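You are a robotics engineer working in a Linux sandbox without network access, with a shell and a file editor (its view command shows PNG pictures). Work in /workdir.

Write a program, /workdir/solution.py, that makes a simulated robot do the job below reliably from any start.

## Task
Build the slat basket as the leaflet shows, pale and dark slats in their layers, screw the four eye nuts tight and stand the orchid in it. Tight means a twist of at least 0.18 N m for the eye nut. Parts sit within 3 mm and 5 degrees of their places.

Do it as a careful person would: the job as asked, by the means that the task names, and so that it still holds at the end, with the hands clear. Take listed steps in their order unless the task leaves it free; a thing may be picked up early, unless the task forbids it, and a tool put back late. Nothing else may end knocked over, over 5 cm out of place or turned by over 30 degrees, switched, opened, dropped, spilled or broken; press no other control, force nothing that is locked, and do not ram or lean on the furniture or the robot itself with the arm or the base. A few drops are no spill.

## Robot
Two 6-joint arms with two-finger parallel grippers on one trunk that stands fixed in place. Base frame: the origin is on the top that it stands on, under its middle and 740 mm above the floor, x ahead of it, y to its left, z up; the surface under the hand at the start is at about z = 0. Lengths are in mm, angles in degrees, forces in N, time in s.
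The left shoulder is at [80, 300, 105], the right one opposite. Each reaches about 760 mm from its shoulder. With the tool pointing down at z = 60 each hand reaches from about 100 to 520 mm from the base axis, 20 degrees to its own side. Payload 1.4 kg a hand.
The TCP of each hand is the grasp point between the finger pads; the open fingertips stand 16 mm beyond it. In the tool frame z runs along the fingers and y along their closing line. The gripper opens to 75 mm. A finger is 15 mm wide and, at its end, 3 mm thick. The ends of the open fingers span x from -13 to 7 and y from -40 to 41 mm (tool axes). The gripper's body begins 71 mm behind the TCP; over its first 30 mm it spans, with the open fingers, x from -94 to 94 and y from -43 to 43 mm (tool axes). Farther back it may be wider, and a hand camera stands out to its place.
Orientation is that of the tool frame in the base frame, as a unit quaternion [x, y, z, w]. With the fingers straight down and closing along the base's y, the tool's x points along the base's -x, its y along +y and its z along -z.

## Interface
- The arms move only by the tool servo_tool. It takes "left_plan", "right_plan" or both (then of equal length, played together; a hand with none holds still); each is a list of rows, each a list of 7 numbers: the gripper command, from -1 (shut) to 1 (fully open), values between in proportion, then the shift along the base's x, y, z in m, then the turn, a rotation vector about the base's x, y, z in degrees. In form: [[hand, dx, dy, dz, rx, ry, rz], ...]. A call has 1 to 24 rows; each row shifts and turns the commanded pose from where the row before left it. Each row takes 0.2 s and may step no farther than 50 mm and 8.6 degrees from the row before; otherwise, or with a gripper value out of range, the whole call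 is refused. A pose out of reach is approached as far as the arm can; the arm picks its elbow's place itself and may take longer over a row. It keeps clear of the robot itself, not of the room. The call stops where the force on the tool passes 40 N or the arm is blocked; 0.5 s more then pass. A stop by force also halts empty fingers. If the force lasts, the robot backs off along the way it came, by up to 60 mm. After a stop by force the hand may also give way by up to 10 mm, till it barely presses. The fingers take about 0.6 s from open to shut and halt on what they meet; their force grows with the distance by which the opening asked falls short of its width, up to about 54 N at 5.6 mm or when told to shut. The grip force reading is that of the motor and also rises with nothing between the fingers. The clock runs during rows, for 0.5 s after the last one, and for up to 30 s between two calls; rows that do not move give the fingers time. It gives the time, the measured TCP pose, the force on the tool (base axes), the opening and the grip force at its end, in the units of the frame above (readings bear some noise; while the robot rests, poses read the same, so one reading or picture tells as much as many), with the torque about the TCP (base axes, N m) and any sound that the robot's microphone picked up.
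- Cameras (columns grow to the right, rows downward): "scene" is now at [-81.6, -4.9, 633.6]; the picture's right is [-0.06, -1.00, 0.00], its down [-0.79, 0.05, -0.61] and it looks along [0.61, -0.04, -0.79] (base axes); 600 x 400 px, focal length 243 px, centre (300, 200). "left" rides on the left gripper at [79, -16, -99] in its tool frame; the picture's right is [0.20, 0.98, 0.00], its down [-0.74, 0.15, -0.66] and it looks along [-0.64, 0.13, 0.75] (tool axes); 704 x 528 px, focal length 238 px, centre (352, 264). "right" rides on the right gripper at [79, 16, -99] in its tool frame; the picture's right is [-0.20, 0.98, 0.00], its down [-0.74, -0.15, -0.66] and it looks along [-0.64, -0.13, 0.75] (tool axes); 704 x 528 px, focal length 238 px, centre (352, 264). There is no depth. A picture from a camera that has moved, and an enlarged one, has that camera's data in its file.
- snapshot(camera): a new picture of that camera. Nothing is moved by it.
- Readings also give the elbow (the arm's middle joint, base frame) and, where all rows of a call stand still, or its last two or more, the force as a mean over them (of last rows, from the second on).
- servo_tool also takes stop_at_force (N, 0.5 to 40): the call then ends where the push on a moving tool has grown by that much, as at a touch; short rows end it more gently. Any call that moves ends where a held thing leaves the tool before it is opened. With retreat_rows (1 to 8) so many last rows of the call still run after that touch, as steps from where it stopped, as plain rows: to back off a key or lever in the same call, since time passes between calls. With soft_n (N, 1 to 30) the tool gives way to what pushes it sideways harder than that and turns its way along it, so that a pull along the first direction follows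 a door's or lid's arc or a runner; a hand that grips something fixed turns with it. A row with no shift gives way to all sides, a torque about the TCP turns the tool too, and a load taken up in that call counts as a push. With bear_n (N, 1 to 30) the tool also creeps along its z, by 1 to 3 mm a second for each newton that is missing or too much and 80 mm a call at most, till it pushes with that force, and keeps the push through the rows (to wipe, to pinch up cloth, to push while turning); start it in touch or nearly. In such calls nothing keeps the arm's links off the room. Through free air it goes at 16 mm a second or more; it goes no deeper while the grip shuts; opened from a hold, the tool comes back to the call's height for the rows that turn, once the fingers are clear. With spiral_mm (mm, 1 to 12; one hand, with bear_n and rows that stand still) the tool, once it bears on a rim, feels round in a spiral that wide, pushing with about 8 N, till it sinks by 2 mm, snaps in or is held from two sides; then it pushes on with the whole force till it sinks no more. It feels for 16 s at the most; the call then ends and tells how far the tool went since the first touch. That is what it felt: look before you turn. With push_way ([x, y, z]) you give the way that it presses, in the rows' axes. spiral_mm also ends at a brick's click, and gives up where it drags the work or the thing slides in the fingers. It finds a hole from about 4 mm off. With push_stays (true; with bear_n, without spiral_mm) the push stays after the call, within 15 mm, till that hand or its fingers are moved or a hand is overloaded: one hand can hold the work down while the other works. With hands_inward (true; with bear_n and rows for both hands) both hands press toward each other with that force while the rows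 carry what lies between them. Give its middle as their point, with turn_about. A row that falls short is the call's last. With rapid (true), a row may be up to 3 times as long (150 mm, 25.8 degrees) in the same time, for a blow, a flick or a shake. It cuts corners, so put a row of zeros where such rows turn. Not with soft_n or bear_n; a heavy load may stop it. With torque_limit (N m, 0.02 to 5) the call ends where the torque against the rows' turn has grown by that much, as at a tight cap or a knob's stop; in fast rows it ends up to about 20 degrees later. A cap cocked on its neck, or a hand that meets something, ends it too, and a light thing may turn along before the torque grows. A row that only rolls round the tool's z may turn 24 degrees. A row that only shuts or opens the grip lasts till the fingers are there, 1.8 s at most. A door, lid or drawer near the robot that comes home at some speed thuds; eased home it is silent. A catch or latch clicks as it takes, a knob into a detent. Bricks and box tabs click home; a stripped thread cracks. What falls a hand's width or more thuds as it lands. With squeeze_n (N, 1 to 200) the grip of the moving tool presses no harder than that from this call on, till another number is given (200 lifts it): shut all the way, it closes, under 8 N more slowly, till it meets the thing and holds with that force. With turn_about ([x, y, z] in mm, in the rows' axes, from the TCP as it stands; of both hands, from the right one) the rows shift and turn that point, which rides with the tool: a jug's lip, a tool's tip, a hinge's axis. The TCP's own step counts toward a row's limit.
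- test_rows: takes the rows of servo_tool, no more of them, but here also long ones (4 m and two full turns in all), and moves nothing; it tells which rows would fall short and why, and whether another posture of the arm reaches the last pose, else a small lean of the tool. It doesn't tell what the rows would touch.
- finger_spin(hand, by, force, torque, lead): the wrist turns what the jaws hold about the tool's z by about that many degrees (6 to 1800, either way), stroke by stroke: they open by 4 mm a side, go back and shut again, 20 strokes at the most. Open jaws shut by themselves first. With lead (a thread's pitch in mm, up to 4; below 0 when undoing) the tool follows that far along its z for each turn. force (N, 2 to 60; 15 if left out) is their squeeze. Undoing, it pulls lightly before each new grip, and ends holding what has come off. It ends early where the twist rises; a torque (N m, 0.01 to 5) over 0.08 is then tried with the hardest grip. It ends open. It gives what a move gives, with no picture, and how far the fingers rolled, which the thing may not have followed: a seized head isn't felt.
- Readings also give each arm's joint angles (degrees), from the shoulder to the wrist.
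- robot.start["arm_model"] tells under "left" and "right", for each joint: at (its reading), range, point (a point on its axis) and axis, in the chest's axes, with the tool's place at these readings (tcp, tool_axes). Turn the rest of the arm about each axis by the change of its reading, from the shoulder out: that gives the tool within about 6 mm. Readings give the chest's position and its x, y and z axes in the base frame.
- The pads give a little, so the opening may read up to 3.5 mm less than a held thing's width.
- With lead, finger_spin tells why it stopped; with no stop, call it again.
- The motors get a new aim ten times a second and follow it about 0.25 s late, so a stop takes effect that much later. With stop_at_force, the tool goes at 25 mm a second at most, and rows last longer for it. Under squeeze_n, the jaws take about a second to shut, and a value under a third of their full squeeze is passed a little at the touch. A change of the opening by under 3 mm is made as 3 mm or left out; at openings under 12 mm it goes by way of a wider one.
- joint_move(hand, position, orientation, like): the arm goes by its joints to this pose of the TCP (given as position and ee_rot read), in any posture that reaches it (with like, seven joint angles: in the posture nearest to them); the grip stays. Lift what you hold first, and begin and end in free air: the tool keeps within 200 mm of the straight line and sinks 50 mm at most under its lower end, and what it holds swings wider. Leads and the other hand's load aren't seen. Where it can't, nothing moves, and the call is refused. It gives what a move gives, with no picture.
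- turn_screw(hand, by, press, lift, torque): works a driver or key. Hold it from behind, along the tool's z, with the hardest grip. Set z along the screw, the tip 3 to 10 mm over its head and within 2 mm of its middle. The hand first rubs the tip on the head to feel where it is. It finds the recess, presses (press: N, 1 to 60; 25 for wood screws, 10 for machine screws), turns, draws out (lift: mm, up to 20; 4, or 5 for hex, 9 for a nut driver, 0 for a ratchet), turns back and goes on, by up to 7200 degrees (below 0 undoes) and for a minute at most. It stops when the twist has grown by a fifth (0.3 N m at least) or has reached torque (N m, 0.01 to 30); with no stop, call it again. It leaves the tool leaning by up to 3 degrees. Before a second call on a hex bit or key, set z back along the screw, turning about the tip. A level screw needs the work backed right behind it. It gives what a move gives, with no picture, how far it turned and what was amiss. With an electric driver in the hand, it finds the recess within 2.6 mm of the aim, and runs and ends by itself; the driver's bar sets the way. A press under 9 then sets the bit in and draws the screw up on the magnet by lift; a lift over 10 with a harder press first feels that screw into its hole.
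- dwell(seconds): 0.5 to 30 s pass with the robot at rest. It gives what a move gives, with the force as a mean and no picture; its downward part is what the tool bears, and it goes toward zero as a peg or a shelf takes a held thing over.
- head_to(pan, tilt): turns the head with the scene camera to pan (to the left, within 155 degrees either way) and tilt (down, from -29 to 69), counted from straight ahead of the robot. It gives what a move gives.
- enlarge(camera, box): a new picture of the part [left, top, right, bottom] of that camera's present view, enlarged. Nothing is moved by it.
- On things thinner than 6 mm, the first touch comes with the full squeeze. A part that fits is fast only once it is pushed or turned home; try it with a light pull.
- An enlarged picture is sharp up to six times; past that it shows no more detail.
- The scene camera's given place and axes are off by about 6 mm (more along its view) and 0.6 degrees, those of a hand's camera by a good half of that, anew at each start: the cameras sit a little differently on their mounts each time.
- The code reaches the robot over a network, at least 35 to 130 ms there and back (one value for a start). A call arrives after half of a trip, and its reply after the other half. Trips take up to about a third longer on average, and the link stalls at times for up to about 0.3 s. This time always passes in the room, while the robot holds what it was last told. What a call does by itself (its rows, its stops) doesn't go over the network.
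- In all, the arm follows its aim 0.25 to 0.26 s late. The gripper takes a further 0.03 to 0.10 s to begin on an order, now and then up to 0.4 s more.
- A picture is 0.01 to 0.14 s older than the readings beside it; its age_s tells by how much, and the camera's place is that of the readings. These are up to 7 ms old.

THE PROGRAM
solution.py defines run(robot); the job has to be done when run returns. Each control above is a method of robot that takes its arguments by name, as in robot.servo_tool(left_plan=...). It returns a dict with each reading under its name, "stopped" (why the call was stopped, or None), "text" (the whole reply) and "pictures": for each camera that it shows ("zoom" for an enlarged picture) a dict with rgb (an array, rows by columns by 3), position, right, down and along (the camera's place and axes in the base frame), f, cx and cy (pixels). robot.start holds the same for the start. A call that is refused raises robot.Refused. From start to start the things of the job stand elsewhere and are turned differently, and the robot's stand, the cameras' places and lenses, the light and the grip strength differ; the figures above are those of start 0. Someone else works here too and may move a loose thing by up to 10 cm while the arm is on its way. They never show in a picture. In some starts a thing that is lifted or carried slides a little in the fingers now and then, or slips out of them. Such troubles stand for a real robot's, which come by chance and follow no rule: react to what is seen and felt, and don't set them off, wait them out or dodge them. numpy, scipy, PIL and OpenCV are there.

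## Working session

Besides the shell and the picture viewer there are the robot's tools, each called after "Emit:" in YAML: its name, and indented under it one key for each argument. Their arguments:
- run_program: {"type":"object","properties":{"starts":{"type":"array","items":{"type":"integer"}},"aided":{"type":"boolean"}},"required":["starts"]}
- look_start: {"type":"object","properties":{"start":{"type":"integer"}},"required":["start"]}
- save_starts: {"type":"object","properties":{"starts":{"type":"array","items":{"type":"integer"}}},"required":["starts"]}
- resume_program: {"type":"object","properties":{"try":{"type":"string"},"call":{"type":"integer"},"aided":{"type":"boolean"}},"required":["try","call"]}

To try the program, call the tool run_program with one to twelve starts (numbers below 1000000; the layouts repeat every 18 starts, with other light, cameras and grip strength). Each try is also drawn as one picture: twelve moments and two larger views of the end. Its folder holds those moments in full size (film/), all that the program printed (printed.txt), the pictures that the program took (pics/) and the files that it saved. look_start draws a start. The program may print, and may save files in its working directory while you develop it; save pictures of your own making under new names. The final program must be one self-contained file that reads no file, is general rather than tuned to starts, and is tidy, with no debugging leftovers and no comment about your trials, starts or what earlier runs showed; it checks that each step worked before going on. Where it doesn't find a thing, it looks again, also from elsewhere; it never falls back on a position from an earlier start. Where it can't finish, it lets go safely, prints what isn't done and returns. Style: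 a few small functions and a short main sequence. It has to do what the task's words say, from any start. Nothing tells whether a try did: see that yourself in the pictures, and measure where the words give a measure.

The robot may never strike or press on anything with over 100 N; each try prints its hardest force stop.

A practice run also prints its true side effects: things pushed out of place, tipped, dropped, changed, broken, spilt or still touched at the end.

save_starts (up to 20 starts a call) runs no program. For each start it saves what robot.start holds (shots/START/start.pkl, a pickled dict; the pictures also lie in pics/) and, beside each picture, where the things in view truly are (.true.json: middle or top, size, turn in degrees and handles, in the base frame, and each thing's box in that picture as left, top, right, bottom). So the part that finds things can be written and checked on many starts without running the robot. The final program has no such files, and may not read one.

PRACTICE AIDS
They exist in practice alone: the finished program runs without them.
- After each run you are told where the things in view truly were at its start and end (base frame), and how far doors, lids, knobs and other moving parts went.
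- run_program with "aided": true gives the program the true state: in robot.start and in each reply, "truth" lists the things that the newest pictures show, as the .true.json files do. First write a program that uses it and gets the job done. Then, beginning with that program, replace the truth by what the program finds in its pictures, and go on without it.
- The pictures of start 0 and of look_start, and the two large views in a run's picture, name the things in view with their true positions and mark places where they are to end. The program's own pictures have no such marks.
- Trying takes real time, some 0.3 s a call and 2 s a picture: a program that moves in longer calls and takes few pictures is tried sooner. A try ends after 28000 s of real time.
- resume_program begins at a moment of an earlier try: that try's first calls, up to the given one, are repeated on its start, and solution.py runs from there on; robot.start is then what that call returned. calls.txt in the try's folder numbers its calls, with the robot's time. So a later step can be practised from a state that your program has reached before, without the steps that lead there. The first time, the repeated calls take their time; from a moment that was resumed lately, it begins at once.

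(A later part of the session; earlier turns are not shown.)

```bash
cd /workdir/dev; cat src/10_geometry.py src/20_vision.py
```

```text
"""Builds the slat basket, screws its eye nuts tight and stands the orchid in it.

Lengths are in mm. Poses are 4 x 4 matrices, in the base frame unless told otherwise.
"""
import copy
import itertools

import cv2
import numpy as np
from scipy.spatial.transform import Rotation as Rot


class Mishap(Exception):
    """A step that did not work."""


# ---------------------------------------------------------------- geometry

AXES, DEG = np.eye(3), np.pi / 180


def rx(a):
    c, s = np.cos(a), np.sin(a)
    return np.array([[1, 0, 0], [0, c, -s], [0, s, c]])


def ry(a):
    c, s = np.cos(a), np.sin(a)
    return np.array([[c, 0, s], [0, 1, 0], [-s, 0, c]])


def rz(a):
    c, s = np.cos(a), np.sin(a)
    return np.array([[c, -s, 0], [s, c, 0], [0, 0, 1]])


def pose(R=AXES, p=(0, 0, 0)):
    T = np.eye(4)
    T[:3, :3], T[:3, 3] = R, p
    return T


def shift(x=0.0, y=0.0, z=0.0):
    return pose(p=(x, y, z))


def level(x, y, z, yaw):
    return pose(rz(yaw), (x, y, z))


def inv(T):
    return pose(T[:3, :3].T, -T[:3, :3].T @ T[:3, 3])


def apply(T, P):
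    return np.asarray(P, float) @ T[:3, :3].T + T[:3, 3]


def nudge(d):
    """The pose of a shift d[:3] and a rotation vector d[3:]."""
    return pose(Rot.from_rotvec(d[3:]).as_matrix(), d[:3])


def twist(T):
    return np.r_[T[:3, 3], Rot.from_matrix(T[:3, :3]).as_rotvec()]


def heading(T):
    return np.arctan2(T[1, 0], T[0, 0])


def apart(A, B):
    return np.linalg.norm(A[:3, 3] - B[:3, 3])


def turned(A, B):
    return np.linalg.norm(twist(inv(A) @ B)[3:])


def between(A, B, share):
    """The pose at this share of the straight way from A to B."""
    return A @ nudge(share * twist(inv(A) @ B))


def unit(v):
    return v / (np.linalg.norm(v, axis=-1, keepdims=True) + 1e-9)


def grid(*ranges):
    return np.array(list(itertools.product(*ranges)), float)


def circle(radius, z=0.0, count=24):
    a = np.arange(count) * 2 * np.pi / count
    return np.c_[radius * np.cos(a), radius * np.sin(a), np.full(count, z)]


def corners(box):
    """The corners of a box given as middle and half size."""
    return box[:3] + box[3:6] * grid(*3 * [(-1, 1)])


def spread(mm, degrees):
    """The information of a pose that is known this well along and about each axis."""
    return np.diag(np.r_[np.ones(3) * mm, np.ones(3) * degrees * DEG] ** -2.0)


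# ---------------------------------------------------------------- the arms' build

SIDE = {"left": 1.0, "right": -1.0}
FOOT = {hand: np.array([60.0, 300.0 * side, 105.0]) for hand, side in SIDE.items()}
UPPER, FORE, WRIST, HAND, CRANK, FORE_BEND = 264.0, 252.3, 74.0, 166.3, 44.0, 13.76 * DEG
LOW = np.array([-148.0, -88.0, 2.0, -88.0, 2.0, -118.0]) * DEG
HIGH = np.array([173.0, 118.0, 175.0, 88.0, 178.0, 118.0]) * DEG
OPEN, TIP, LENS = 75.0, 16.0, {hand: [79, -16 * side, -101] for hand, side in SIDE.items()}
FINGER = np.array([[16, -4, 6.5, 3], [6, -12.5, 7, 5], [-12, -25, 7.5, 11], [-39, -45, 8, 22], [-58, -85, 8, 27],
                   [-70, -85, 8, 23]])  # cuts through a finger: z, least x, most x, thickness
PALM = np.array([[-37, 0, -82, 57, 43, 19], [-44, 0, -115, 33, 33, 14]], float)


def chain(hand, q):
    """The places and axes of the six joints, and the tool's pose, at the joint angles q."""
    s, R = SIDE[hand], rz(-SIDE[hand] * q[0])
    shoulder = FOOT[hand] + 20.0 * R[:, 0]
    elbow = shoulder + UPPER * (R @ ry(q[1]))[:, 2]
    wrist = elbow + FORE * (R @ ry(q[1] + q[2] - FORE_BEND))[:, 2]
    W = R @ ry(q[1] + q[2] + q[3])
    H = W @ rx(-s * (q[4] - np.pi / 2)) @ rz(-s * q[5])
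    knuckle = wrist + WRIST * W[:, 2]
    places = np.array([FOOT[hand], shoulder, elbow, wrist, knuckle, knuckle])
    axes = np.array([-s * AXES[2], R[:, 1], R[:, 1], R[:, 1], -s * W[:, 0], -s * H[:, 2]])
    return places, axes, pose(H, knuckle + H @ [CRANK, 0, HAND])


def fk(hand, q):
    return chain(hand, q)[2]


def ik(hand, T):
    """The joint angles for a tool pose; beyond the links' length the elbow comes out straight."""
    s = SIDE[hand]
    knuckle = T[:3, 3] - T[:3, :3] @ [CRANK, 0, HAND] - FOOT[hand]
    azimuth = np.arctan2(knuckle[1], knuckle[0])
    R = rz(-azimuth) @ T[:3, :3]
    pitch = np.arctan2(R[0, 2], R[2, 2]) % (2 * np.pi)
    r, z = np.hypot(*knuckle[:2]) - 20.0 - WRIST * np.sin(pitch), knuckle[2] - WRIST * np.cos(pitch)
    bend = np.arccos(np.clip((r * r + z * z - UPPER ** 2 - FORE ** 2) / (2 * UPPER * FORE), -1, 1))
    lift = np.arctan2(r, z) - np.arctan2(FORE * np.sin(bend), UPPER + FORE * np.cos(bend))
    return np.array([-s * azimuth, lift, bend + FORE_BEND, pitch - lift - bend - FORE_BEND,
                     np.pi / 2 + s * np.arcsin(np.clip(R[1, 2], -1, 1)), -s * np.arctan2(R[1, 0], R[1, 1])])


def leeway(q):
    """Degrees left to the nearest joint limit or to a nearly straight elbow."""
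    return min((q - LOW).min(), (HIGH - q).min(), q[2] - FORE_BEND - 0.25) / DEG


def own_gap(hand, q):
    """How far the hand's camera, its flank and its fingers' roots are from where the robot keeps them off its upper arm."""
    places, _, T = chain(hand, q)
    points = apply(T, [LENS[hand], [20, 80 * SIDE[hand], -180], [8, 64, -60], [8, -64, -60]])
    return (np.linalg.norm(np.linspace(places[1], places[2], 12)[:, None] - points, axis=-1) - [80, 80, 60, 60]).min()


def weight_torques(hand, q):
    """What the links' weight puts on each joint, in N m."""
    places, axes, T = chain(hand, q)
    middles = np.array([places[1:3].mean(0), places[2:4].mean(0), places[3], places[4], apply(T, [-35, 0, -95])])
    borne = np.array([1.4, 1.0, 0.4, 0.4, 0.7]) * (np.arange(6)[:, None] <= [1, 2, 2, 3, 5])
    lever = borne @ middles - borne.sum(1, keepdims=True) * places
    return -9.81e-3 * (axes[:, 0] * lever[:, 1] - axes[:, 1] * lever[:, 0])


def pointing(yaw, tilt, lean=0.0):
    """The tool's axes with the fingers tilted from straight down toward this yaw (degrees)."""
    return rz(yaw * DEG) @ ry((180 - tilt) * DEG) @ rx(lean * DEG)


def finger_cut(z, count):
    """Points round the cut at z through the finger on the +y side, with shut jaws."""
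    least, most, thick = (np.interp(-z, -FINGER[:, 0], FINGER[:, k]) for k in (1, 2, 3))
    return grid(np.linspace(least, most, count), (0, thick), [z])


def both_fingers(points, opening):
    one = points + np.eye(points.shape[1])[1] * opening / 2
    return one, one * (1 - 2 * np.eye(points.shape[1])[1])


def hand_hulls(opening):
    """The gripper as convex parts in the tool's frame."""
    parts = [np.r_[finger_cut(a, 2), finger_cut(b, 2)] for a, b in zip(FINGER[:, 0], FINGER[1:, 0])]
    return [f for part in parts for f in both_fingers(part, opening)] + [corners(box) for box in PALM]


def balls(points, radius):
    return np.c_[points, np.full(len(points), radius)]


FINGER_BALLS = balls(np.concatenate([finger_cut(z, 3 + int(16 - z) // 9) for z in (16, 12, 7, 1, *range(-6, -71, -8))]), 0)
PALM_BALLS = np.r_[balls(grid(np.linspace(-86, 6, 8), np.linspace(-35, 35, 6), (-79, -93)), 9),
                   balls(grid([-44], [0], (-115, -140, -165)), 36)]


def hand_balls(hand, opening):
    """The gripper, its camera and the camera's boom as balls in the tool's frame."""
    boom = np.linspace([-14, 0, -125], LENS[hand], 12)
    return np.r_[(*both_fingers(FINGER_BALLS, opening), PALM_BALLS, balls(boom, 8), balls(boom[-1:], 17))]


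def link_balls(places):
    return balls(np.concatenate([np.linspace(a, b, 6) for a, b in zip(places[1:4], places[2:5])]), 48)


# ---------------------------------------------------------------- pictures

TABLE, PALE, DARK, GREY, LEAF, BLACK, SHADE, LIGHT, ANY = range(9)
HUES = np.array([[0.0, 0.0], [0.29, 0.22], [0.45, 0.15], [0.11, -0.12], [-0.2, 0.6]], np.float32)


def chroma(rgb, blur=0.8):
    light = np.log(cv2.GaussianBlur(rgb.astype(np.float32), (0, 0), blur) + 4)
    return light[..., :2] - light[..., 1:]


def table_hue(rgb):
    """The hue of the table, which is the greenest large thing under a hand."""
    hue = chroma(rgb, 1.5)[:220].reshape(-1, 2)
    return np.median(hue[hue[:, 0] < np.percentile(hue[:, 0], 30) + 0.04], axis=0)


def given_pose(picture):
    axes = Rot.from_matrix(np.array([picture["right"], picture["down"], picture["along"]]).T)
    return pose(axes.as_matrix(), picture["position"])


def pixels(image, uv):
    flat = uv.reshape(-1, uv.shape[-2], 2).astype(np.float32)
    out = cv2.remap(image, flat[..., 0], flat[..., 1], cv2.INTER_LINEAR, borderMode=cv2.BORDER_REPLICATE)
    return out.reshape(uv.shape[:-1] + image.shape[2:])


class Lens:
    """A camera at its pose, and the parts of its picture that are hidden."""

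    def __init__(self, picture, camera):
        self.f, self.centre = picture["f"], np.array([picture["cx"], picture["cy"]]) - 0.5
        self.pose, self.hidden = camera, np.zeros(picture["rgb"].shape[:2], np.uint8)

    def project(self, P):
        return self.f * P[..., :2] / np.maximum(P[..., 2:], 1.0) + self.centre

    def spots(self, P):
        """Where points of the base frame lie in the picture."""
        return self.project(apply(inv(self.pose), P))

    def rays(self, uv):
        return np.concatenate([(uv - self.centre) / self.f, np.ones_like(uv[..., :1])], -1)

    def ground(self, uv, z):
        """Where the rays of these pixels come down to the height z."""
        rays = self.rays(np.asarray(uv, float)) @ self.pose[:3, :3].T
        return self.pose[:3, 3] + rays * (z - self.pose[2, 3]) / np.minimum(rays[..., 2:], -1e-3)

    def shows(self, uv, border=3):
        h, w = self.hidden.shape
        u, v = np.moveaxis(np.round(np.clip(uv, -1, 9999)).astype(int), -1, 0)
        inside = (u >= border) & (v >= border) & (u < w - border) & (v < h - border)
        return inside & (self.hidden[v.clip(0, h - 1), u.clip(0, w - 1)] == 0)

    def hide(self, points, margin=1.0):
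        """Leave out what the hull of these points covers, widened by a margin (mm)."""
        P = apply(inv(self.pose), points)
        P = P[P[:, 2] > 5]
        if len(P) > 2:
            hull = cv2.convexHull(np.clip(self.project(P), -9999, 9999).astype(np.int32))
            cv2.fillConvexPoly(self.hidden, hull, 1)
            cv2.polylines(self.hidden, [hull], True, 1, int(min(2 * margin * self.f / P[:, 2].mean(), 200)) + 3)


class View(Lens):
    """A picture, with each pixel's likeness to the table, the two woods, grey things, leaves and black mesh, and its shade."""

    def __init__(self, picture, camera, tint):
        super().__init__(picture, camera)
        self.rgb = picture["rgb"].astype(np.float32)
        hue = chroma(self.rgb) - tint
        far = np.stack([((hue[..., 0] - a) / 0.06) ** 2 + ((hue[..., 1] - b) / 0.09) ** 2 for a, b in HUES])
        like = np.exp(-0.5 * np.minimum(far - far.min(0), 40)).astype(np.float32)
        like, light = like / like.sum(0), self.rgb.mean(-1)
        table = np.median(np.append(light[like[TABLE] > 0.7], 90))
        mesh = cv2.GaussianBlur(cv2.morphologyEx(light, cv2.MORPH_OPEN, np.ones((5, 5))), (0, 0), 0.8) / table
        red = np.clip((self.rgb[..., 0] - self.rgb[..., 1]) / table / 0.08 - 0.5, 0, 1)
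        black, shade = np.clip((0.54 - mesh) / 0.2, 0, 1) * (1 - red) * (1 - like[LEAF]), -np.log(self.rgb[..., 0] + 8)
        self.like = np.dstack([*like, black, shade]).astype(np.float32)

    def lens(self):
        """The view without its picture, which takes much room."""
        lens = Lens({"f": self.f, "cx": 0, "cy": 0, "rgb": self.rgb}, self.pose)
        lens.centre, lens.hidden = self.centre, self.hidden
        return lens

    def tone(self, tone, uv):
        return pixels(self.like[..., tone], uv)


# ---------------------------------------------------------------- outlines
# A rim is a point on a body's outline, the outline's direction there and the way out of the body.

BEVEL = 1.0


def first_hit(boxes, eye, rays):
    """For each ray, the run to the first box (rows: middle, half size, tone) and that box's tone."""
    rays = np.where(np.abs(rays) < 1e-9, 1e-9, rays)[:, None]
    a, b = (boxes[:, :3] - boxes[:, 3:6] - eye) / rays, (boxes[:, :3] + boxes[:, 3:6] - eye) / rays
    near, far = np.minimum(a, b).max(-1), np.maximum(a, b).min(-1)
    near = np.where((near < far) & (far > 0), near, np.inf)
    run = near.min(1)
    return run, np.where(np.isfinite(run), boxes[near.argmin(1), 6], TABLE).astype(int)


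def rounded(core, way, hint, radius, eye):
    """The rims where the line of sight grazes a round edge about these core points."""
    out = unit(np.cross(way, core - eye))
    out = out * np.where((out * hint).sum(-1, keepdims=True) < 0, -1, 1)
    return np.stack([core + radius * out, np.broadcast_to(way, core.shape), out], 1)


def box_rims(box, eye, step, thin):
    """A box's outline, but for the edges behind a face that is seen under a thinner angle than this."""
    middle, half = box[:3], box[3:6] - BEVEL
    beyond = {(axis, sign): sign * (eye[axis] - middle[axis]) - half[axis] for axis in range(3) for sign in (-1, 1)}
    out, far = [np.zeros((0, 3, 3))], np.linalg.norm(eye - middle)
    for (axis, i, j), si, sj in itertools.product(itertools.permutations(range(3)), (-1, 1), (-1, 1)):
        if beyond[i, si] > 0 >= beyond[j, sj] and (j != 2 or 2 * half[j] * beyond[i, si] > thin * far ** 2):
            t = np.linspace(1.5 - half[axis], half[axis] - 1.5, max(3, int(2 * half[axis] / step)))
            corner = si * AXES[i] + sj * AXES[j]
            out.append(rounded(middle + corner * half + t[:, None] * AXES[axis], AXES[axis], corner, BEVEL, eye))
    return np.concatenate(out)


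def cone_rims(foot, top, radii, eye, count):
    """The two sides of an upright cylinder or slim cone."""
    core, side = np.linspace(foot, top, count), np.cross(AXES[2], np.subtract(foot, eye))
    return np.concatenate([rounded(core, AXES[2], s * side, np.linspace(*radii, count)[:, None], eye) for s in (-1, 1)])


def end_rims(radius, z, up, eye, count=36):
    """The round edge of a body's upper (up = 1) or lower (-1) end, where it is part of the outline."""
    out, core = circle(1, 0, count), circle(radius, z, count)
    keep = (((eye - core) * out).sum(1) > 0) != (up * (eye[2] - z) > 0)
    return rounded(core, np.cross(AXES[2], out), out + up * AXES[2], 0, eye)[keep]


def normals(view, X, rims):
    """Rims of a body at X (camera frame): their places, their pixels and their outward ways in the picture."""
    P = apply(X, rims[:, 0])
    uv = view.project(P)
    along, outward = (view.project(P + 0.1 * rims[:, k] @ X[:3, :3].T) - uv for k in (1, 2))
    n = unit(along[:, ::-1] * [1, -1])
    return P, uv, n * np.sign((n * outward).sum(1, keepdims=True))


def outline(view, X, boxes, posts=(), step=4.0, first=0):
    """The visible rims of boxes (from the first on) and grey posts at X, with the tones inside and outside of them."""
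    eye = inv(X)[:3, 3]
    parts = [(box_rims(box, eye, step, 4.0 / view.f), box[6]) for box in boxes[first:]]
    parts += [(cone_rims(foot, top, (radius, radius), eye, 7), GREY) for foot, top, radius in posts]
    rims = np.concatenate([r for r, _ in parts])
    inner = np.concatenate([np.full(len(r), tone, int) for r, tone in parts])
    P, uv, n = normals(view, X, rims)
    keep = (P[:, 2] > 20) & view.shows(uv) & (first_hit(boxes, eye, rims[:, 0] + 0.6 * rims[:, 2] - eye)[0] > 0.99)
    outer = [first_hit(boxes, eye, view.rays(uv + (s + 0.5 * view.f / P[:, 2:]) * n) @ X[:3, :3])[1] for s in (0.5, 3.0)]
    keep &= (outer[0] == outer[1]) & (outer[0] != inner)
    return rims[keep], inner[keep], outer[0][keep]


def plain_outline(view, X, rims, tone, outer=ANY):
    P = apply(X, rims[:, 0])
    keep = (P[:, 2] > 20) & view.shows(view.project(P))
    return rims[keep], np.full(keep.sum(), tone), np.broadcast_to(outer, len(rims))[keep]


def contrast(view, uv, n, inner, outer, offsets):
    """How well each rim's two tones meet at these offsets along its normal, from 0 to 1. A mirror has any tone."""
    def tones(steps):
        return sum(pixels(view.like, uv[:, None] + (offsets + s)[:, None] * n[:, None]) for s in steps) / len(steps)

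    within, beyond, rows = tones((-1.2, -2.4)), tones((1.2, 2.4)), np.arange(len(uv))
    darker = (beyond - within)[..., SHADE] / 0.25
    if (inner == ANY).all():
        return np.maximum(np.abs(darker), np.abs((beyond - within)[..., [PALE, DARK]].sum(-1))).clip(0, 1)
    other = np.select([outer[:, None] == each for each in (ANY, SHADE, LIGHT)],
                      [1 - beyond[rows, :, inner], darker.clip(0, 1), (-darker).clip(0, 1)],
                      beyond[rows, :, np.minimum(outer, GREY)])
    return within[rows, :, inner] * other


def match(view, uv, n, inner, outer, reach):
    """The offset of the picture's edge from each rim, and a weight for it."""
    offsets, near = np.arange(-reach, reach + 0.01, 0.5), np.arange(-2.5, 2.51, 0.25)
    good = contrast(view, uv, n, inner, outer, offsets)
    rough = offsets[(good * np.exp(-0.5 * (offsets / reach) ** 2)).argmax(1)]
    line = uv[:, None] + (rough[:, None] + near)[..., None] * n[:, None]
    change = pixels(view.rgb, line + 0.7 * n[:, None]) - pixels(view.rgb, line - 0.7 * n[:, None])
    on_table = (outer == TABLE) | (outer == ANY) & (view.tone(TABLE, line[:, -1]) > 0.5)
    slope = np.where((on_table & (inner < GREY))[:, None], change[..., 1] - change[..., 0], np.linalg.norm(change, axis=-1))
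    slope = np.maximum(slope - 0.55 * slope.max(1, keepdims=True), 0) + 1e-9
    offset = rough + (slope * near).sum(1) / slope.sum(1)
    return offset, good.max(1) * (good.max(1) > 0.25) * view.shows(uv + offset[:, None] * n)


class Fit:
    """A body moved from a guess till its edges lie on the picture's.

    prior is the information on the guess in the body's frame. Gives the pose, the information
    that the picture added, the number of rims in view and the share of them that was found."""

    def __init__(self, view, guess, edges, prior, reaches=(8, 4, 2)):
        start = X = inv(view.pose) @ guess
        self.gained, self.share, self.count = np.zeros((6, 6)), 0.0, 0
        for reach in reaches:
            rims, inner, outer = edges(view, X)
            if len(rims) < 8:
                self.share = 0.0
                break
            _, uv, n = normals(view, X, rims)
            offset, weight = match(view, uv, n, inner, outer, reach)
            for scale in reach * np.array([0.7, 0.4, 0.3, 0.3]):
                P = apply(X, rims[:, 0])
                miss = offset + ((uv - view.project(P)) * n).sum(1)
                g = view.f / P[:, 2:] * np.c_[n, -(n * P[:, :2]).sum(1) / P[:, 2]] @ X[:3, :3]
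                J, w = np.c_[g, np.cross(rims[:, 0], g)], weight / (1 + (miss / scale) ** 2) ** 2
                self.gained = J.T @ (w[:, None] * J)
                X = X @ nudge(np.linalg.solve(self.gained + prior, J.T @ (w * miss) - prior @ twist(inv(start) @ X)))
            self.share, self.count = np.mean((weight > 0) & (np.abs(miss) < 0.75 * reach)), len(rims)
        self.seen, self.pose = X, view.pose @ X


def best_fit(view, guesses, edges, prior, reaches=(8, 4, 2)):
    return max((Fit(view, guess, edges, prior, reaches) for guess in guesses), key=lambda fit: fit.share)


def slide(view, guess, edges, reach):
    """Swing a body about the camera by up to reach pixels, to where its outline falls best on the picture."""
    X = inv(view.pose) @ guess
    rims, inner, outer = edges(view, X)
    if len(rims) < 8:
        return guess
    some = slice(None, None, len(rims) // 250 + 1)
    _, uv, n = normals(view, X, rims[some])
    moves, rows = grid(*2 * [np.arange(-reach, reach + 1, 2.0)]), np.arange(len(uv))
    soft = cv2.GaussianBlur(view.like, (0, 0), 1.5)
    own = pixels(soft, (uv - 3 * n)[:, None] + moves)[rows, :, inner[some]]
    other = pixels(soft, (uv + 3 * n)[:, None] + moves)[rows, :, np.minimum(outer[some], GREY)]
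    a, b = unit(view.rays(uv.mean(0) + np.array([[0, 0], moves[(own * other).sum(0).argmax()]])))
    return view.pose @ nudge(np.r_[0, 0, 0, np.cross(a, b)]) @ X
```

```bash
cd /workdir/dev; cat src/30_things.py; cat ed.py; cat t.sh
```

```text
# ---------------------------------------------------------------- the things of the job

SLAT, HOLE_RADIUS = np.array([0, 0, 0, 80.1, 8.85, 7.0]), 4.0
BOARD_TOP, ROD_PLACE, ROD_TOP, ROD_RADIUS, PITCH_OF_LAYERS = 7.8, 62.0, 128.8, 2.8, 14.0
FLOOR_TOP = BOARD_TOP + 2 * PITCH_OF_LAYERS
RODS = grid((-ROD_PLACE, ROD_PLACE), (-ROD_PLACE, ROD_PLACE), [ROD_TOP])
JIG_BOXES = np.array(
    [[0, 0, BOARD_TOP / 2, 108.1, 108.1, BOARD_TOP / 2, PALE]]
    + [[a * 79.7, b * 63.1, BOARD_TOP + 6, 7, 18.1, 6, PALE] for a in (-1, 1) for b in (-1, 1)]
    + [[a * 63.3, b * 88.2, BOARD_TOP + 6, 23.3, 7, 6, PALE] for a in (-1, 1) for b in (-1, 1)]
    + [[a * ROD_PLACE, 0, BOARD_TOP + 7, 8.8, 80.2, 7, DARK] for a in (-1, 1)]
    + [[0, b * 27, FLOOR_TOP - 7, 70.5, 6.6, 7, DARK] for b in (-1, 0, 1)])
BASE_BOXES_FROM = 9
HOLES = grid((-ROD_PLACE, ROD_PLACE), [0], [SLAT[5]])
THREADS = [(rod - [0, 0, 16], rod - [0, 0, 2], ROD_RADIUS) for rod in RODS]
RING, TUBE, COLLAR, COLLAR_TOP, NUT_FOOT = 11.0, 3.0, 9.0, -15.0, -25.0  # heights from the ring's middle
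POT_FOOT, POT_WAIST, POT_HEIGHT, ORCHID_HEIGHT = 22.3, 23.5, 72.0, 146.0
WELL_SEEN, POORLY_SEEN = 0.55, 0.3  # scores of sightings


def nut_distance(P):
    """How far points in an eye nut's frame lie outside of it."""
    x, y, z = np.moveaxis(P, -1, 0)
    ring = np.hypot(np.hypot(x, z) - RING, y) - TUBE
    side = np.hypot(x, y) - COLLAR + np.maximum(z - COLLAR_TOP, 0)
    return np.minimum(ring, np.maximum(side, np.maximum(NUT_FOOT - z, z - COLLAR_TOP - 3.5)))


def pot_edges(view, X):
    eye = inv(X)[:3, 3]
    return plain_outline(view, X, np.r_[cone_rims((0, 0, 2), (0, 0, 52), (POT_FOOT, POT_WAIST), eye, 16),
                                        end_rims(POT_FOOT, 0, -1, eye)], BLACK, LIGHT)


def leaf(rank, azimuth):
    """The outline of one of the orchid's leaves: ribbons that bend outward, the lowest the most, in a flat fan."""
    t = np.linspace(0, 1, 7)
    edge = np.c_[3 + (38 - 5.4 * rank) * t ** 1.6, 13.6 * np.sqrt(t - t * t), 69 + (43.6 + 5.7 * rank) * t ** 0.76]
    return np.r_[edge, edge[::-1] * [1, -1, 1]] @ rz(azimuth * DEG).T


LEAVES = np.array([leaf(*each) for each in enumerate((15, 185, -13, 159, -2, 184))])


def collar_edges(view, X):
    """The sides of a nut's collar, its bevelled foot, and its upper rim but for the part behind the ring."""
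    eye, out = inv(X)[:3, 3], circle(1, 0, 48)
    out = out[out[:, :2] @ unit(eye[:2]) > -0.3]
    return plain_outline(view, X, np.r_[cone_rims((0, 0, NUT_FOOT + 1), (0, 0, COLLAR_TOP - 1), (COLLAR, COLLAR), eye, 10),
                                        end_rims(COLLAR, NUT_FOOT + 0.6, -1, eye, 48),
                                        np.stack([COLLAR * out + [0, 0, COLLAR_TOP], np.cross(AXES[2], out), out], 1)], ANY)


class Kind:
    """A sort of loose thing in one pose of rest; inside are points on it at rest, outside points on the bench round it."""

    def __init__(self, name, tone, edges, box, rest, inside, outside):
        self.name, self.tone, self.edges, self.box, self.rest = name, tone, edges, np.array(box, float), rest
        self.inside, self.outside = inside, outside
        self.skin = self.box[:3] + grid(*(np.linspace(-half, half, 2 + int(half / 4)) for half in self.box[3:]))

    def likeness(self, view, P):
        uv = view.spots(P)
        return np.where(view.shows(uv), view.tone(self.tone, uv), 0.4).astype(np.float32)

    def closely(self, view, T):
        """The pose from a close view, in which even the bench's height may be found a little off."""
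        return T


class Outlined(Kind):
    """A kind that is found by its outline, after moves (along, across, yaw) have been tried from a likely spot."""

    slack = 4.0  # how far off the best of the moves may be

    def __init__(self, moves, *rest):
        super().__init__(*rest)
        self.moves = moves

    def find(self, view, spot):
        """The resting pose near this spot that agrees best with the picture, and how well."""
        along, across, yaw = self.moves.T[..., None]

        def likeness(P):
            flat = spot[0] + 1j * spot[1] + np.exp(1j * yaw) * (P[:, 0] + along + 1j * (P[:, 1] + across))
            return self.likeness(view, np.dstack([flat.real, flat.imag, np.broadcast_to(P[:, 2], flat.shape)])).mean(1)

        scores = likeness(self.inside) - likeness(self.outside)
        along, across, yaw = self.moves[scores.argmax()]
        guess = level(spot[0], spot[1], 0, yaw) @ shift(along, across) @ self.rest
        if scores.max() < 0.45:
            return guess, 0.0
        reach = np.clip(self.slack * view.f / apart(view.pose, guess), 3, 16)
        fit = Fit(view, guess, self.edges, resting(guess), (reach, reach, max(reach / 2, 2), 2))
        return fit.pose, scores.max() * fit.share * (fit.share > 0.5)


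class Orchids(Outlined):
    """The pot tells where an orchid stands, and the leaves how it is turned."""

    slack = 10.0

    def by_leaves(self, view, T):
        """The pose turned till the leaves and the green of the picture cover each other best, and how well they do."""
        box = view.spots(apply(T, corners(np.array([0, 0, 105, 48, 48, 45])))).clip(0, view.hidden.shape[::-1]).astype(int)
        window = tuple(slice(*span) for span in zip(box.min(0)[::-1], box.max(0)[::-1]))
        green, shown = view.like[window][..., LEAF], view.hidden[window] == 0

        def cover(X):
            drawn = np.zeros(np.add(shown.shape, 1), np.uint8)
            for spots in view.spots(apply(X, LEAVES)) - box.min(0):
                cv2.fillPoly(drawn, [np.int32(8 * spots.clip(-9999, 9999))], 1, shift=3)
            return (drawn[:-1, :-1] * green)[shown].sum() / (np.maximum(drawn[:-1, :-1], green)[shown].sum() + 50)

        return max(((X, cover(X)) for X in (T @ level(0, 0, 0, turn * DEG) for turn in range(0, 360, 2))), key=lambda x: x[1])

    def find(self, view, spot):
        T, score = super().find(view, spot)
        T, cover = self.by_leaves(view, T) if score else (T, 0.0)
        score += cover / 3
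        return T, score * (score > WELL_SEEN)

    def in_hand(self, view, T):
        return Fit(view, T, self.edges, spread([3, 3, 1.2], [2, 2, 1]), (16, 12, 8, 5, 3))


class FallenOrchids(Orchids):
    """Lying down, it is told by pot and leaves together, and how it has rolled does not matter."""

    def likeness(self, view, P):
        return np.minimum(super().likeness(view, P) + view.tone(LEAF, view.spots(P)), 1)

    def by_leaves(self, view, T):
        return T, super().by_leaves(view, T)[1]

    def find(self, view, spot):
        """A standing orchid can look like this too, so the sighting is made to count for less than one of that."""
        T, score = super().find(view, spot)
        return T, min(score, WELL_SEEN + score / 20)


def slat_lines(half=(80.0, 8.9, 6.75)):
    """Points on a slat's edges and round its holes, each with the edge's direction and the two faces that meet there."""
    for (axis, i, j), si, sj in itertools.product(((0, 1, 2), (1, 2, 0), (2, 0, 1)), (-1, 1), (-1, 1)):
        for along in np.arange(1 - half[axis], half[axis] - 0.9, 0.5):
            yield (si * AXES[i] + sj * AXES[j]) * half + along * AXES[axis], AXES[axis], si * AXES[i], sj * AXES[j]
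    for hole, out in itertools.product(HOLES, circle(1, 0, 40)):
        yield [*hole[:2], half[2]] + (HOLE_RADIUS - 0.15) * out, np.cross(AXES[2], out), AXES[2], AXES[2]


class Slats(Outlined):
    """From near by, a slat's ends are often out of view, and its holes tell where it is along its length."""

    lines = np.array(list(slat_lines()))

    def all_edges(self, view, X):
        """The edges that show, spaced evenly in the picture, but for the faint ones between two upright faces."""
        places, ways, to_eye = self.lines[:, 0], self.lines[:, 1], inv(X)[:3, 3] - self.lines[:, 0]
        facing = (self.lines[:, 2:] * unit(to_eye)[:, None]).sum(-1) > 0.03
        rims = np.stack([places, ways, np.cross(ways, unit(to_eye))], 1)[facing.any(1) & ~(facing.all(1) & (ways[:, 2] == 1))]
        cells = view.project(apply(X, rims[:, 0])) // 7
        return plain_outline(view, X, rims[np.unique(cells @ [1, 1j], return_index=True)[1]], ANY)

    def close_edges(self, view, X):
        sides, out = box_rims(SLAT, inv(X)[:3, 3], 2.5, 2.0 / view.f), circle(1, 0, 28)
        holes = [np.stack([hole + HOLE_RADIUS * out, np.cross(AXES[2], out), -out], 1) for hole in HOLES]
        return plain_outline(view, X, np.concatenate([sides, *holes]), self.tone,
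                             np.repeat([ANY, SHADE], [len(sides), 2 * len(out)]))

    def onto_holes(self, view, T, reach=30):
        """The pose slid along the slat to where its holes fall best on dark spots in the wood."""
        slides = np.arange(-reach, reach + 0.1, 1.0)
        inner, outer = (view.spots(apply(T, slides[:, None, None, None] * AXES[0] + HOLES[:, None] + circle(r, 0, 10)))
                        for r in (HOLE_RADIUS - 1.5, HOLE_RADIUS + 1.8))
        darker = np.clip(view.tone(SHADE, inner) - view.tone(SHADE, outer), -0.3, 0.3) * view.tone(self.tone, outer)
        scores = (darker * view.shows(inner) * view.shows(outer)).mean(-1).sum(-1)
        return T @ shift(slides[scores.argmax()] * (scores.max() > 0.1))

    def closely(self, view, T):
        fit = Fit(view, self.onto_holes(view, T), self.close_edges, resting(T, height=3.0), (6, 4, 3, 2))
        return fit.pose if fit.share > 0.65 else T

    def in_hand(self, view, T):
        """A fit far from the pose expected has to be the better for it."""
        near = [(T @ shift(x, 0, z), (8, 6, 4, 3)) for x, z in [*grid((0, -2.5, 2.5), (0, -1.5, 1.5)), (0, -4), (0, 4)]]
        far = [(self.onto_holes(view, T @ pose(ry(a * DEG))), (20, 14, 9, 5, 3)) for a in (0, -7, 7, -14, 14)]
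        fits = [Fit(view, X, self.all_edges, spread([0.7, 0.5, 2.5], [0.5, 3, 0.4]), reaches) for X, reaches in near + far]
        return max(fits, key=lambda fit: fit.share - min(apart(fit.pose, T) / 100, 0.1))


def nut_votes(T, eye, P):
    """For the rays through the points P: where a nut at T looks grey (+) and where what lies round it shows (-).

    What faces the bench mirrors it and tells nothing."""
    P = apply(inv(T), P)
    rays = unit(P - apply(inv(T), eye))
    along = (P[..., None, :] + np.arange(-21, 22, 1.4)[:, None] * rays[..., None, :]).astype(np.float32)
    gaps = nut_distance(along)
    hit = np.take_along_axis(along, (gaps < 0).argmax(-1)[..., None, None], -2)
    normal = unit(nut_distance(hit + 0.3 * AXES) - nut_distance(hit - 0.3 * AXES))
    upward = (rays - 2 * (rays * normal).sum(-1, keepdims=True) * normal) @ T[2, :3] > -0.2
    grey, around = (gaps.min(-1) < 0) & upward, (gaps.min(-1) > 0) & (gaps.min(-1) < 5)
    return (grey / max(grey.sum(), 1) - 1.5 * around / around.sum()).astype(np.float32)


class Nuts(Kind):
    def find(self, view, spot):
        """The resting pose near this spot that agrees best with the picture, and how well."""
        middle = apply(self.rest, self.box[:3])
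        starts = [shift(*(view.ground(view.spots(spot), middle[2] + above) - middle)[:2]) @ self.rest for above in (0, 12)]
        T, score = max((self.match(view, T, 3.0, 8, range(0, 360, 30)) for T in starts), key=lambda found: found[1])
        for least, cell, reach, turns in ((0.27, 2.5, 3, range(0, 360, 15)), (0.38, 1.0, 4, range(-12, 13, 4))):
            T, score = self.match(view, T, cell, reach, turns) if score > least else (T, 0.0)
        return T, score * (score > 0.44)

    def match(self, view, T, cell, reach, turns):
        """Try these turns about the vertical and shifts by up to reach cells across the line of sight."""
        eye, middle = view.pose[:3, 3], apply(T, self.box[:3])
        side = unit(np.cross(middle - eye, AXES[2]))
        ways, count = cell * np.array([side, unit(np.cross(middle - eye, side))]), int(24 / cell) + reach
        P = middle + np.dstack(np.mgrid[-count:count + 1, -count:count + 1]) @ ways
        poses = [level(*middle, turn * DEG) @ shift(*-middle) @ T for turn in turns]
        patch, window = self.likeness(view, P), P[reach:-reach, reach:-reach]
        scores = np.array([cv2.matchTemplate(patch, nut_votes(X, eye, window), cv2.TM_CCORR) for X in poses])
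        weights = scores - scores.max() + 0.02
        near = np.argwhere(weights > 0)
        near = near[np.abs(near - np.unravel_index(scores.argmax(), scores.shape)).max(1) <= 2]
        k, *place = np.average(near, 0, weights[tuple(near.T)])
        moved = view.ground(view.spots(middle + (np.array(place) - reach) @ ways), middle[2])
        return level(*moved, np.interp(k, range(len(turns)), turns) * DEG) @ shift(*-middle) @ T, scores.max()

    def in_hand(self, view, T):
        guesses = [T @ shift(z=-slid) for slid in range(0, 14, 2)]
        return best_fit(view, guesses, self.edges, spread([3, 0.5, 2.5], [1, 1.5, 1]), (12, 8, 5, 3, 2))


def slat_kind(name, tone):
    beside = np.r_[grid(range(-60, 61, 24), (-21, 21), [7]), grid((-96, -91, 91, 96), [0], [7])]
    return Slats(grid(range(-72, 73, 6), (-4, 0, 4), np.arange(0, 180, 3) * DEG),
                 name, tone, lambda view, X: outline(view, X, np.r_[SLAT, tone][None], step=2.5),
                 SLAT, shift(z=7), grid(np.linspace(-76, 76, 10), (-5, 5), [7]), beside)


def nut_kind(rest):
    body = apply(rest, np.r_[circle(RING, 0, 10)[:, [0, 2, 1]], circle(5, -20, 4)])
    return Nuts("eye nut", GREY, collar_edges, [0, 0, -5.5, 14, 9, 19.5], rest, body, circle(27, 0, 12) + body.mean(0) * [1, 1, 0])


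SLATS = {PALE: slat_kind("pale slat", PALE), DARK: slat_kind("dark slat", DARK)}
NUT_PARTS = ([0, 0, 0, 14, 4.5, 14], [0, 0, -19, 9, 9, 6])
FLAT_NUT = nut_kind(pose(ry(-102 * DEG) @ rz(90 * DEG), (0, 0, 5.3)))
EDGEWISE_NUT = nut_kind(pose(ry(-78 * DEG), (0, 0, RING + TUBE)))
UPRIGHT_NUT = nut_kind(shift(z=-NUT_FOOT))
ORCHID = Orchids(grid(range(-60, 61, 3), range(-60, 61, 3), [0]),
                 "orchid", BLACK, pot_edges, [0, 0, ORCHID_HEIGHT / 2, 42, 30, ORCHID_HEIGHT / 2], pose(),
                 np.concatenate([circle(17, z, 6) for z in (3, 15, 30, 45)]),
                 np.concatenate([circle(r, z, 12) for r, z in ((28, 0), (36, 0), (33, 30))]))
FALLEN_ORCHID = FallenOrchids(grid(range(-6, 79, 6), range(-36, 37, 6), np.arange(0, 360, 10) * DEG),
                              "orchid", BLACK, pot_edges, ORCHID.box, pose(ry(-87 * DEG), (0, 0, POT_FOOT)),
                              np.r_[grid(range(-65, 0, 12), (-15, 0, 15), [24]), grid(range(-120, -84, 5), [0], [27])],
                              np.r_[grid(range(-72, 1, 18), (-37, 37), [24]), grid((22, 30), (-15, 0, 15), [24])])

STOCK = {"pale slat": 8, "dark slat": 6, "eye nut": 4, "orchid": 1}
AS_SUPPLIED = (*SLATS.values(), FLAT_NUT, ORCHID)
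AS_BUILT = (*SLATS.values(), UPRIGHT_NUT, ORCHID)
KINDS = (*AS_SUPPLIED, EDGEWISE_NUT, UPRIGHT_NUT, FALLEN_ORCHID)


class Thing:
    def __init__(self, kind, T, score=1.0):
        self.kind, self.pose, self.score = kind, T, score
        self.failures, self.stays_free, self.on_its_side = 0, False, False

    def is_gone(self, view):
        """Whether a view shows the bare bench in its place."""
        uv = view.spots(apply(self.pose @ inv(self.kind.rest), self.kind.inside))
        return np.mean(view.shows(uv) * (view.tone(TABLE, uv) - view.tone(BLACK, uv) > 0.6)) > 0.6

    def covers(self, point, margin):
        return (np.abs(apply(inv(self.pose), point) - self.kind.box[:3]) < self.kind.box[3:] + margin).all()

    def clashes(self, other):
        middle, half = other.kind.box.reshape(2, 3)
        line = middle + np.linspace(-1, 1, 9)[:, None] * AXES[half.argmax()] * (half.max() - 10)
        return any(self.covers(point, 3) for point in apply(other.pose, line))


def merged(things):
    """The things without those that clash with one that was seen better."""
    kept = []
    for thing in sorted(things, key=lambda t: -t.score):
        if not any(other.clashes(thing) or thing.clashes(other) for other in kept):
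            kept.append(thing)
    return kept


def likely_spots(view, tone, centre, radius, cell=3.0):
    """Places on the table where this tone stands out from its surroundings, the clearest first."""
    steps = np.arange(-radius, radius + 1, cell)
    P = np.dstack([*np.meshgrid(centre[0] + steps, centre[1] + steps), np.full((len(steps),) * 2, 7.0)])
    uv = view.spots(P)
    shown = view.shows(uv) & (np.linalg.norm(P - view.pose[:3, 3], axis=-1) < 2.4 * view.pose[2, 3])
    like = np.where(shown, view.tone(tone, uv), 0).astype(np.float32)
    peak = cv2.GaussianBlur(like, (0, 0), 7 / cell) - cv2.GaussianBlur(like, (0, 0), 35 / cell)
    tops = (peak > 0.25) & (peak == cv2.dilate(peak, np.ones((11, 11))))
    return P[tops][np.argsort(-peak[tops])]


def resting(T, height=1.2):
    """The information, in a thing's own frame, that it rests on the table near the pose T."""
    axes = np.kron(np.eye(2), T[:3, :3])
    return axes.T @ spread([8, 8, height], [0.3, 0.3, 8]) @ axes


def on_the_bench(view, kind, T):
    """Whether the bench shows round a thing, as it does not round a drawing of it."""
    uv = view.spots(apply(T @ inv(kind.rest), kind.outside * [1.2, 1.2, 0]))
    return view.shows(uv) @ (view.tone(TABLE, uv) - 0.25) > 0


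def sightings(view, kind, centre, radius):
    """The things of one kind that a view shows on the table round this centre."""
    found = []
    for spot in likely_spots(view, kind.tone, centre, radius)[:40]:
        if any(thing.covers(spot, 12) for thing in found):
            continue
        T, score = kind.find(view, spot)
        if score > 0 and on_the_bench(view, kind, T):
            found.append(Thing(kind, T, score))
    return found
def sub(f,a,b):
    f='/workdir/dev/'+f; s=open(f).read(); assert s.count(a)==1,(f,a,s.count(a)); open(f,'w').write(s.replace(a,b))
def span(f,a,b,new):
    "replace from the start of a to the start of b (or the end)"
    f='/workdir/dev/'+f; s=open(f).read(); assert s.count(a)==1,(f,a,s.count(a)); i=s.index(a); j=s.index(b,i+1) if b else len(s); open(f,'w').write(s[:i]+new+s[j:])
#!/bin/bash
# t.sh RUN START FROM TO [drop pattern]
awk -v a=$3 -v b=$4 '/^\[[0-9]+ /{n=substr($1,2)+0; if(n>=a&&n<=b) print}' /workdir/runs/$(printf %03d $((10#$1)))_start$2/say.txt | grep -Ev "${5:-arrive|settle| sight|saved|stroke.*False}" | sed 's/ [0-9]*s [0-9]*r//; s/hand out of reach, approached as far as the arm can//; s/ Traceback.*//; s/(1 is at the shoulder)//' | cut -c1-${W:-150}
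```

```bash
cd /workdir/dev; grep -n '.\{121,\}' src/*.py | grep -v '#DBG' | cut -c1-200
```

```text
src/10_geometry.py:159:    """How far the hand's camera, its flank and its fingers' roots are from where the robot keeps them off its upper arm."""
src/10_geometry.py:200:FINGER_BALLS = balls(np.concatenate([finger_cut(z, 3 + int(16 - z) // 9) for z in (16, 12, 7, 1, *range(-6, -71, -8))]), 0)
src/20_vision.py:70:    """A picture, with each pixel's likeness to the table, the two woods, grey things, leaves and black mesh, and its shade."""
src/20_vision.py:162:    outer = [first_hit(boxes, eye, view.rays(uv + (s + 0.5 * view.f / P[:, 2:]) * n) @ X[:3, :3])[1] for s in (0.5, 3.0)]
src/20_vision.py:196:    slope = np.where((on_table & (inner < GREY))[:, None], change[..., 1] - change[..., 0], np.linalg.norm(change, axis=-1))
src/30_things.py:51:    return plain_outline(view, X, np.r_[cone_rims((0, 0, NUT_FOOT + 1), (0, 0, COLLAR_TOP - 1), (COLLAR, COLLAR), eye, 10),
src/30_things.py:53:                                        np.stack([COLLAR * out + [0, 0, COLLAR_TOP], np.cross(AXES[2], out), out], 1)], ANY)
src/30_things.py:57:    """A sort of loose thing in one pose of rest; inside are points on it at rest, outside points on the bench round it."""
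src/30_things.py:107:        box = view.spots(apply(T, corners(np.array([0, 0, 105, 48, 48, 45])))).clip(0, view.hidden.shape[::-1]).astype(int)
src/30_things.py:117:        return max(((X, cover(X)) for X in (T @ level(0, 0, 0, turn * DEG) for turn in range(0, 360, 2))), key=lambda x: x[1])
src/30_things.py:145:    """Points on a slat's edges and round its holes, each with the edge's direction and the two faces that meet there."""
src/30_things.py:162:        rims = np.stack([places, ways, np.cross(ways, unit(to_eye))], 1)[facing.any(1) & ~(facing.all(1) & (ways[:, 2] == 1))]
src/30_things.py:189:        fits = [Fit(view, X, self.all_edges, spread([0.7, 0.5, 2.5], [0.5, 3, 0.4]), reaches) for X, reaches in near + far]
src/30_things.py:212:        starts = [shift(*(view.ground(view.spots(spot), middle[2] + above) - middle)[:2]) @ self.rest for above in (0, 12)]
src/30_things.py:248:    return Nuts("eye nut", GREY, collar_edges, [0, 0, -5.5, 14, 9, 19.5], rest, body, circle(27, 0, 12) + body.mean(0) * [1, 1, 0])
src/40_arm.py:275:    _, labels, stats, _ = cv2.connectedComponentsWithStats((near & (bright < 0.6 * finger + 0.4 * behind)).astype(np.uint8))
src/50_site.py:10:TRUNK = [(shift(z=30), np.array([0, 0, 30.0]), 55.0), (pose(ry(-13.8 * DEG), (-65, 0, 335)), np.array([0, 0, 273.0]), 55.0)]
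src/50_site.py:28:    _, labels, stats, _ = cv2.connectedComponentsWithStats(cv2.morphologyEx(mask.astype(np.uint8), cv2.MORPH_OPEN, disc))
src/50_site.py:91:        laid = [np.r_[T[:3, 3], np.abs(T[:3, :3]) @ SLAT[3:], kind.tone] for kind, T in self.built if kind.tone in SLATS]
src/50_site.py:102:        return rods + [solid(self.jig @ T, box, 3) for kind, T in self.built if kind is UPRIGHT_NUT for box in NUT_PARTS]
src/50_site.py:116:        out += [(shift(*b[:3]), np.zeros(3), b[3] + GUARD) for b in self.arm_balls(other, other.parked if parked else None)]
src/50_site.py:124:        """The distance from points to the walls, to the leaflet, which leans back, and to plants, which spread upward."""
src/50_site.py:131:        """How far the arm at these joint angles, with a load (kind, pose in hand), is from the room, itself and each solid."""
src/50_site.py:139:        near = [k for k, s in enumerate(solids) if np.linalg.norm(s[0][:3, 3] - middle) < 190 + np.linalg.norm(s[1]) + s[2]]
src/60_survey.py:22:    patches = cv2.morphologyEx(wood.astype(np.uint8), cv2.MORPH_OPEN, cv2.getStructuringElement(cv2.MORPH_ELLIPSE, (19, 19)))
src/70_handling.py:28:        for lean, (height, opening, more) in itertools.product((0, -7, 7, -14, 14), ((-3.5, 36, 0), (-3.5, 28, 0.7), (2.5, 28, 3.5))):
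src/70_handling.py:54:            yield Grip(tool, opening, 27.0, cost + (90 - tilt - back) / 4, askew=rim @ pose(rx(-side * left_over)) @ inv(rim))
src/70_handling.py:58:    return [Grip(tool, opening, width, abs(tilt - 37) / 8) for tilt in (32, 37, 42) for tool in toward_foot(kind, point, tilt)]
src/70_handling.py:62:    """Grips that leave a lying thing as it lies. A hold is a point for the fingertips, a yaw, a lean, a width and a cost."""
src/70_handling.py:66:        yield Grip(inv(kind.rest) @ frame @ pinching((tilt / 8 - 5, 0, 0), 0, tilt), width + room, width, cost + more + tilt / 40)
src/70_handling.py:99:               EDGEWISE_NUT: cheapest_first(lying_grips(EDGEWISE_NUT, [((-2, 0, 7), 0, 0, 5.4, 0), *BY_COLLAR, *BY_ENDS])),
src/70_handling.py:354:    site.move, arm.held, arm.held_width = move, (thing.kind, shift(*-off @ T[:3, :3] * [1, 0, 1]) @ inv(grip.tool)), width
src/80_basket.py:6:SEARCH = np.r_[np.zeros((2, 2)), grid((2.2, -2.2), [0]), grid([0], (2, -2)), grid((2.2, -2.2), (2, -2)), circle(4.5, 0, 8)[:, :2]]
src/80_basket.py:13:            yield SLATS[tone], level(0, 0, FLOOR_TOP + PITCH_OF_LAYERS * (layer - 0.5), -layer % 2 * np.pi / 2) @ shift(y=-side * ROD_PLACE)
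src/82_nuts.py:6:RESISTS, TIGHT, AMPLY_TIGHT = 0.12, 0.32, 0.45  # N m beyond the reading of a free nut; the ring's edges slip at the last
src/82_nuts.py:7:FEELING = np.r_[np.zeros((1, 3)), circle(1.8, 0, 6), np.zeros((1, 3)), circle(3.4, 0, 10), circle(1.8, 0, 5), circle(5, 0, 14)]
src/82_nuts.py:88:        """Turn the nut as far as the hand goes; the first stroke presses it into the thread. Tells whether it is tight."""
src/85_orchid.py:10:    move = fetch(site, ORCHID, [Spot(ORCHID, site.jig @ level(0, 0, FLOOR_TOP, yaw * DEG), rise=145, slant=0, cost=7 * (yaw != 90))
src/90_main.py:54:    if site.bench.any() and (tried > 1 or sum(t.score >= WELL_SEEN for t in site.things) < sum(map(site.unused, STOCK))):
```

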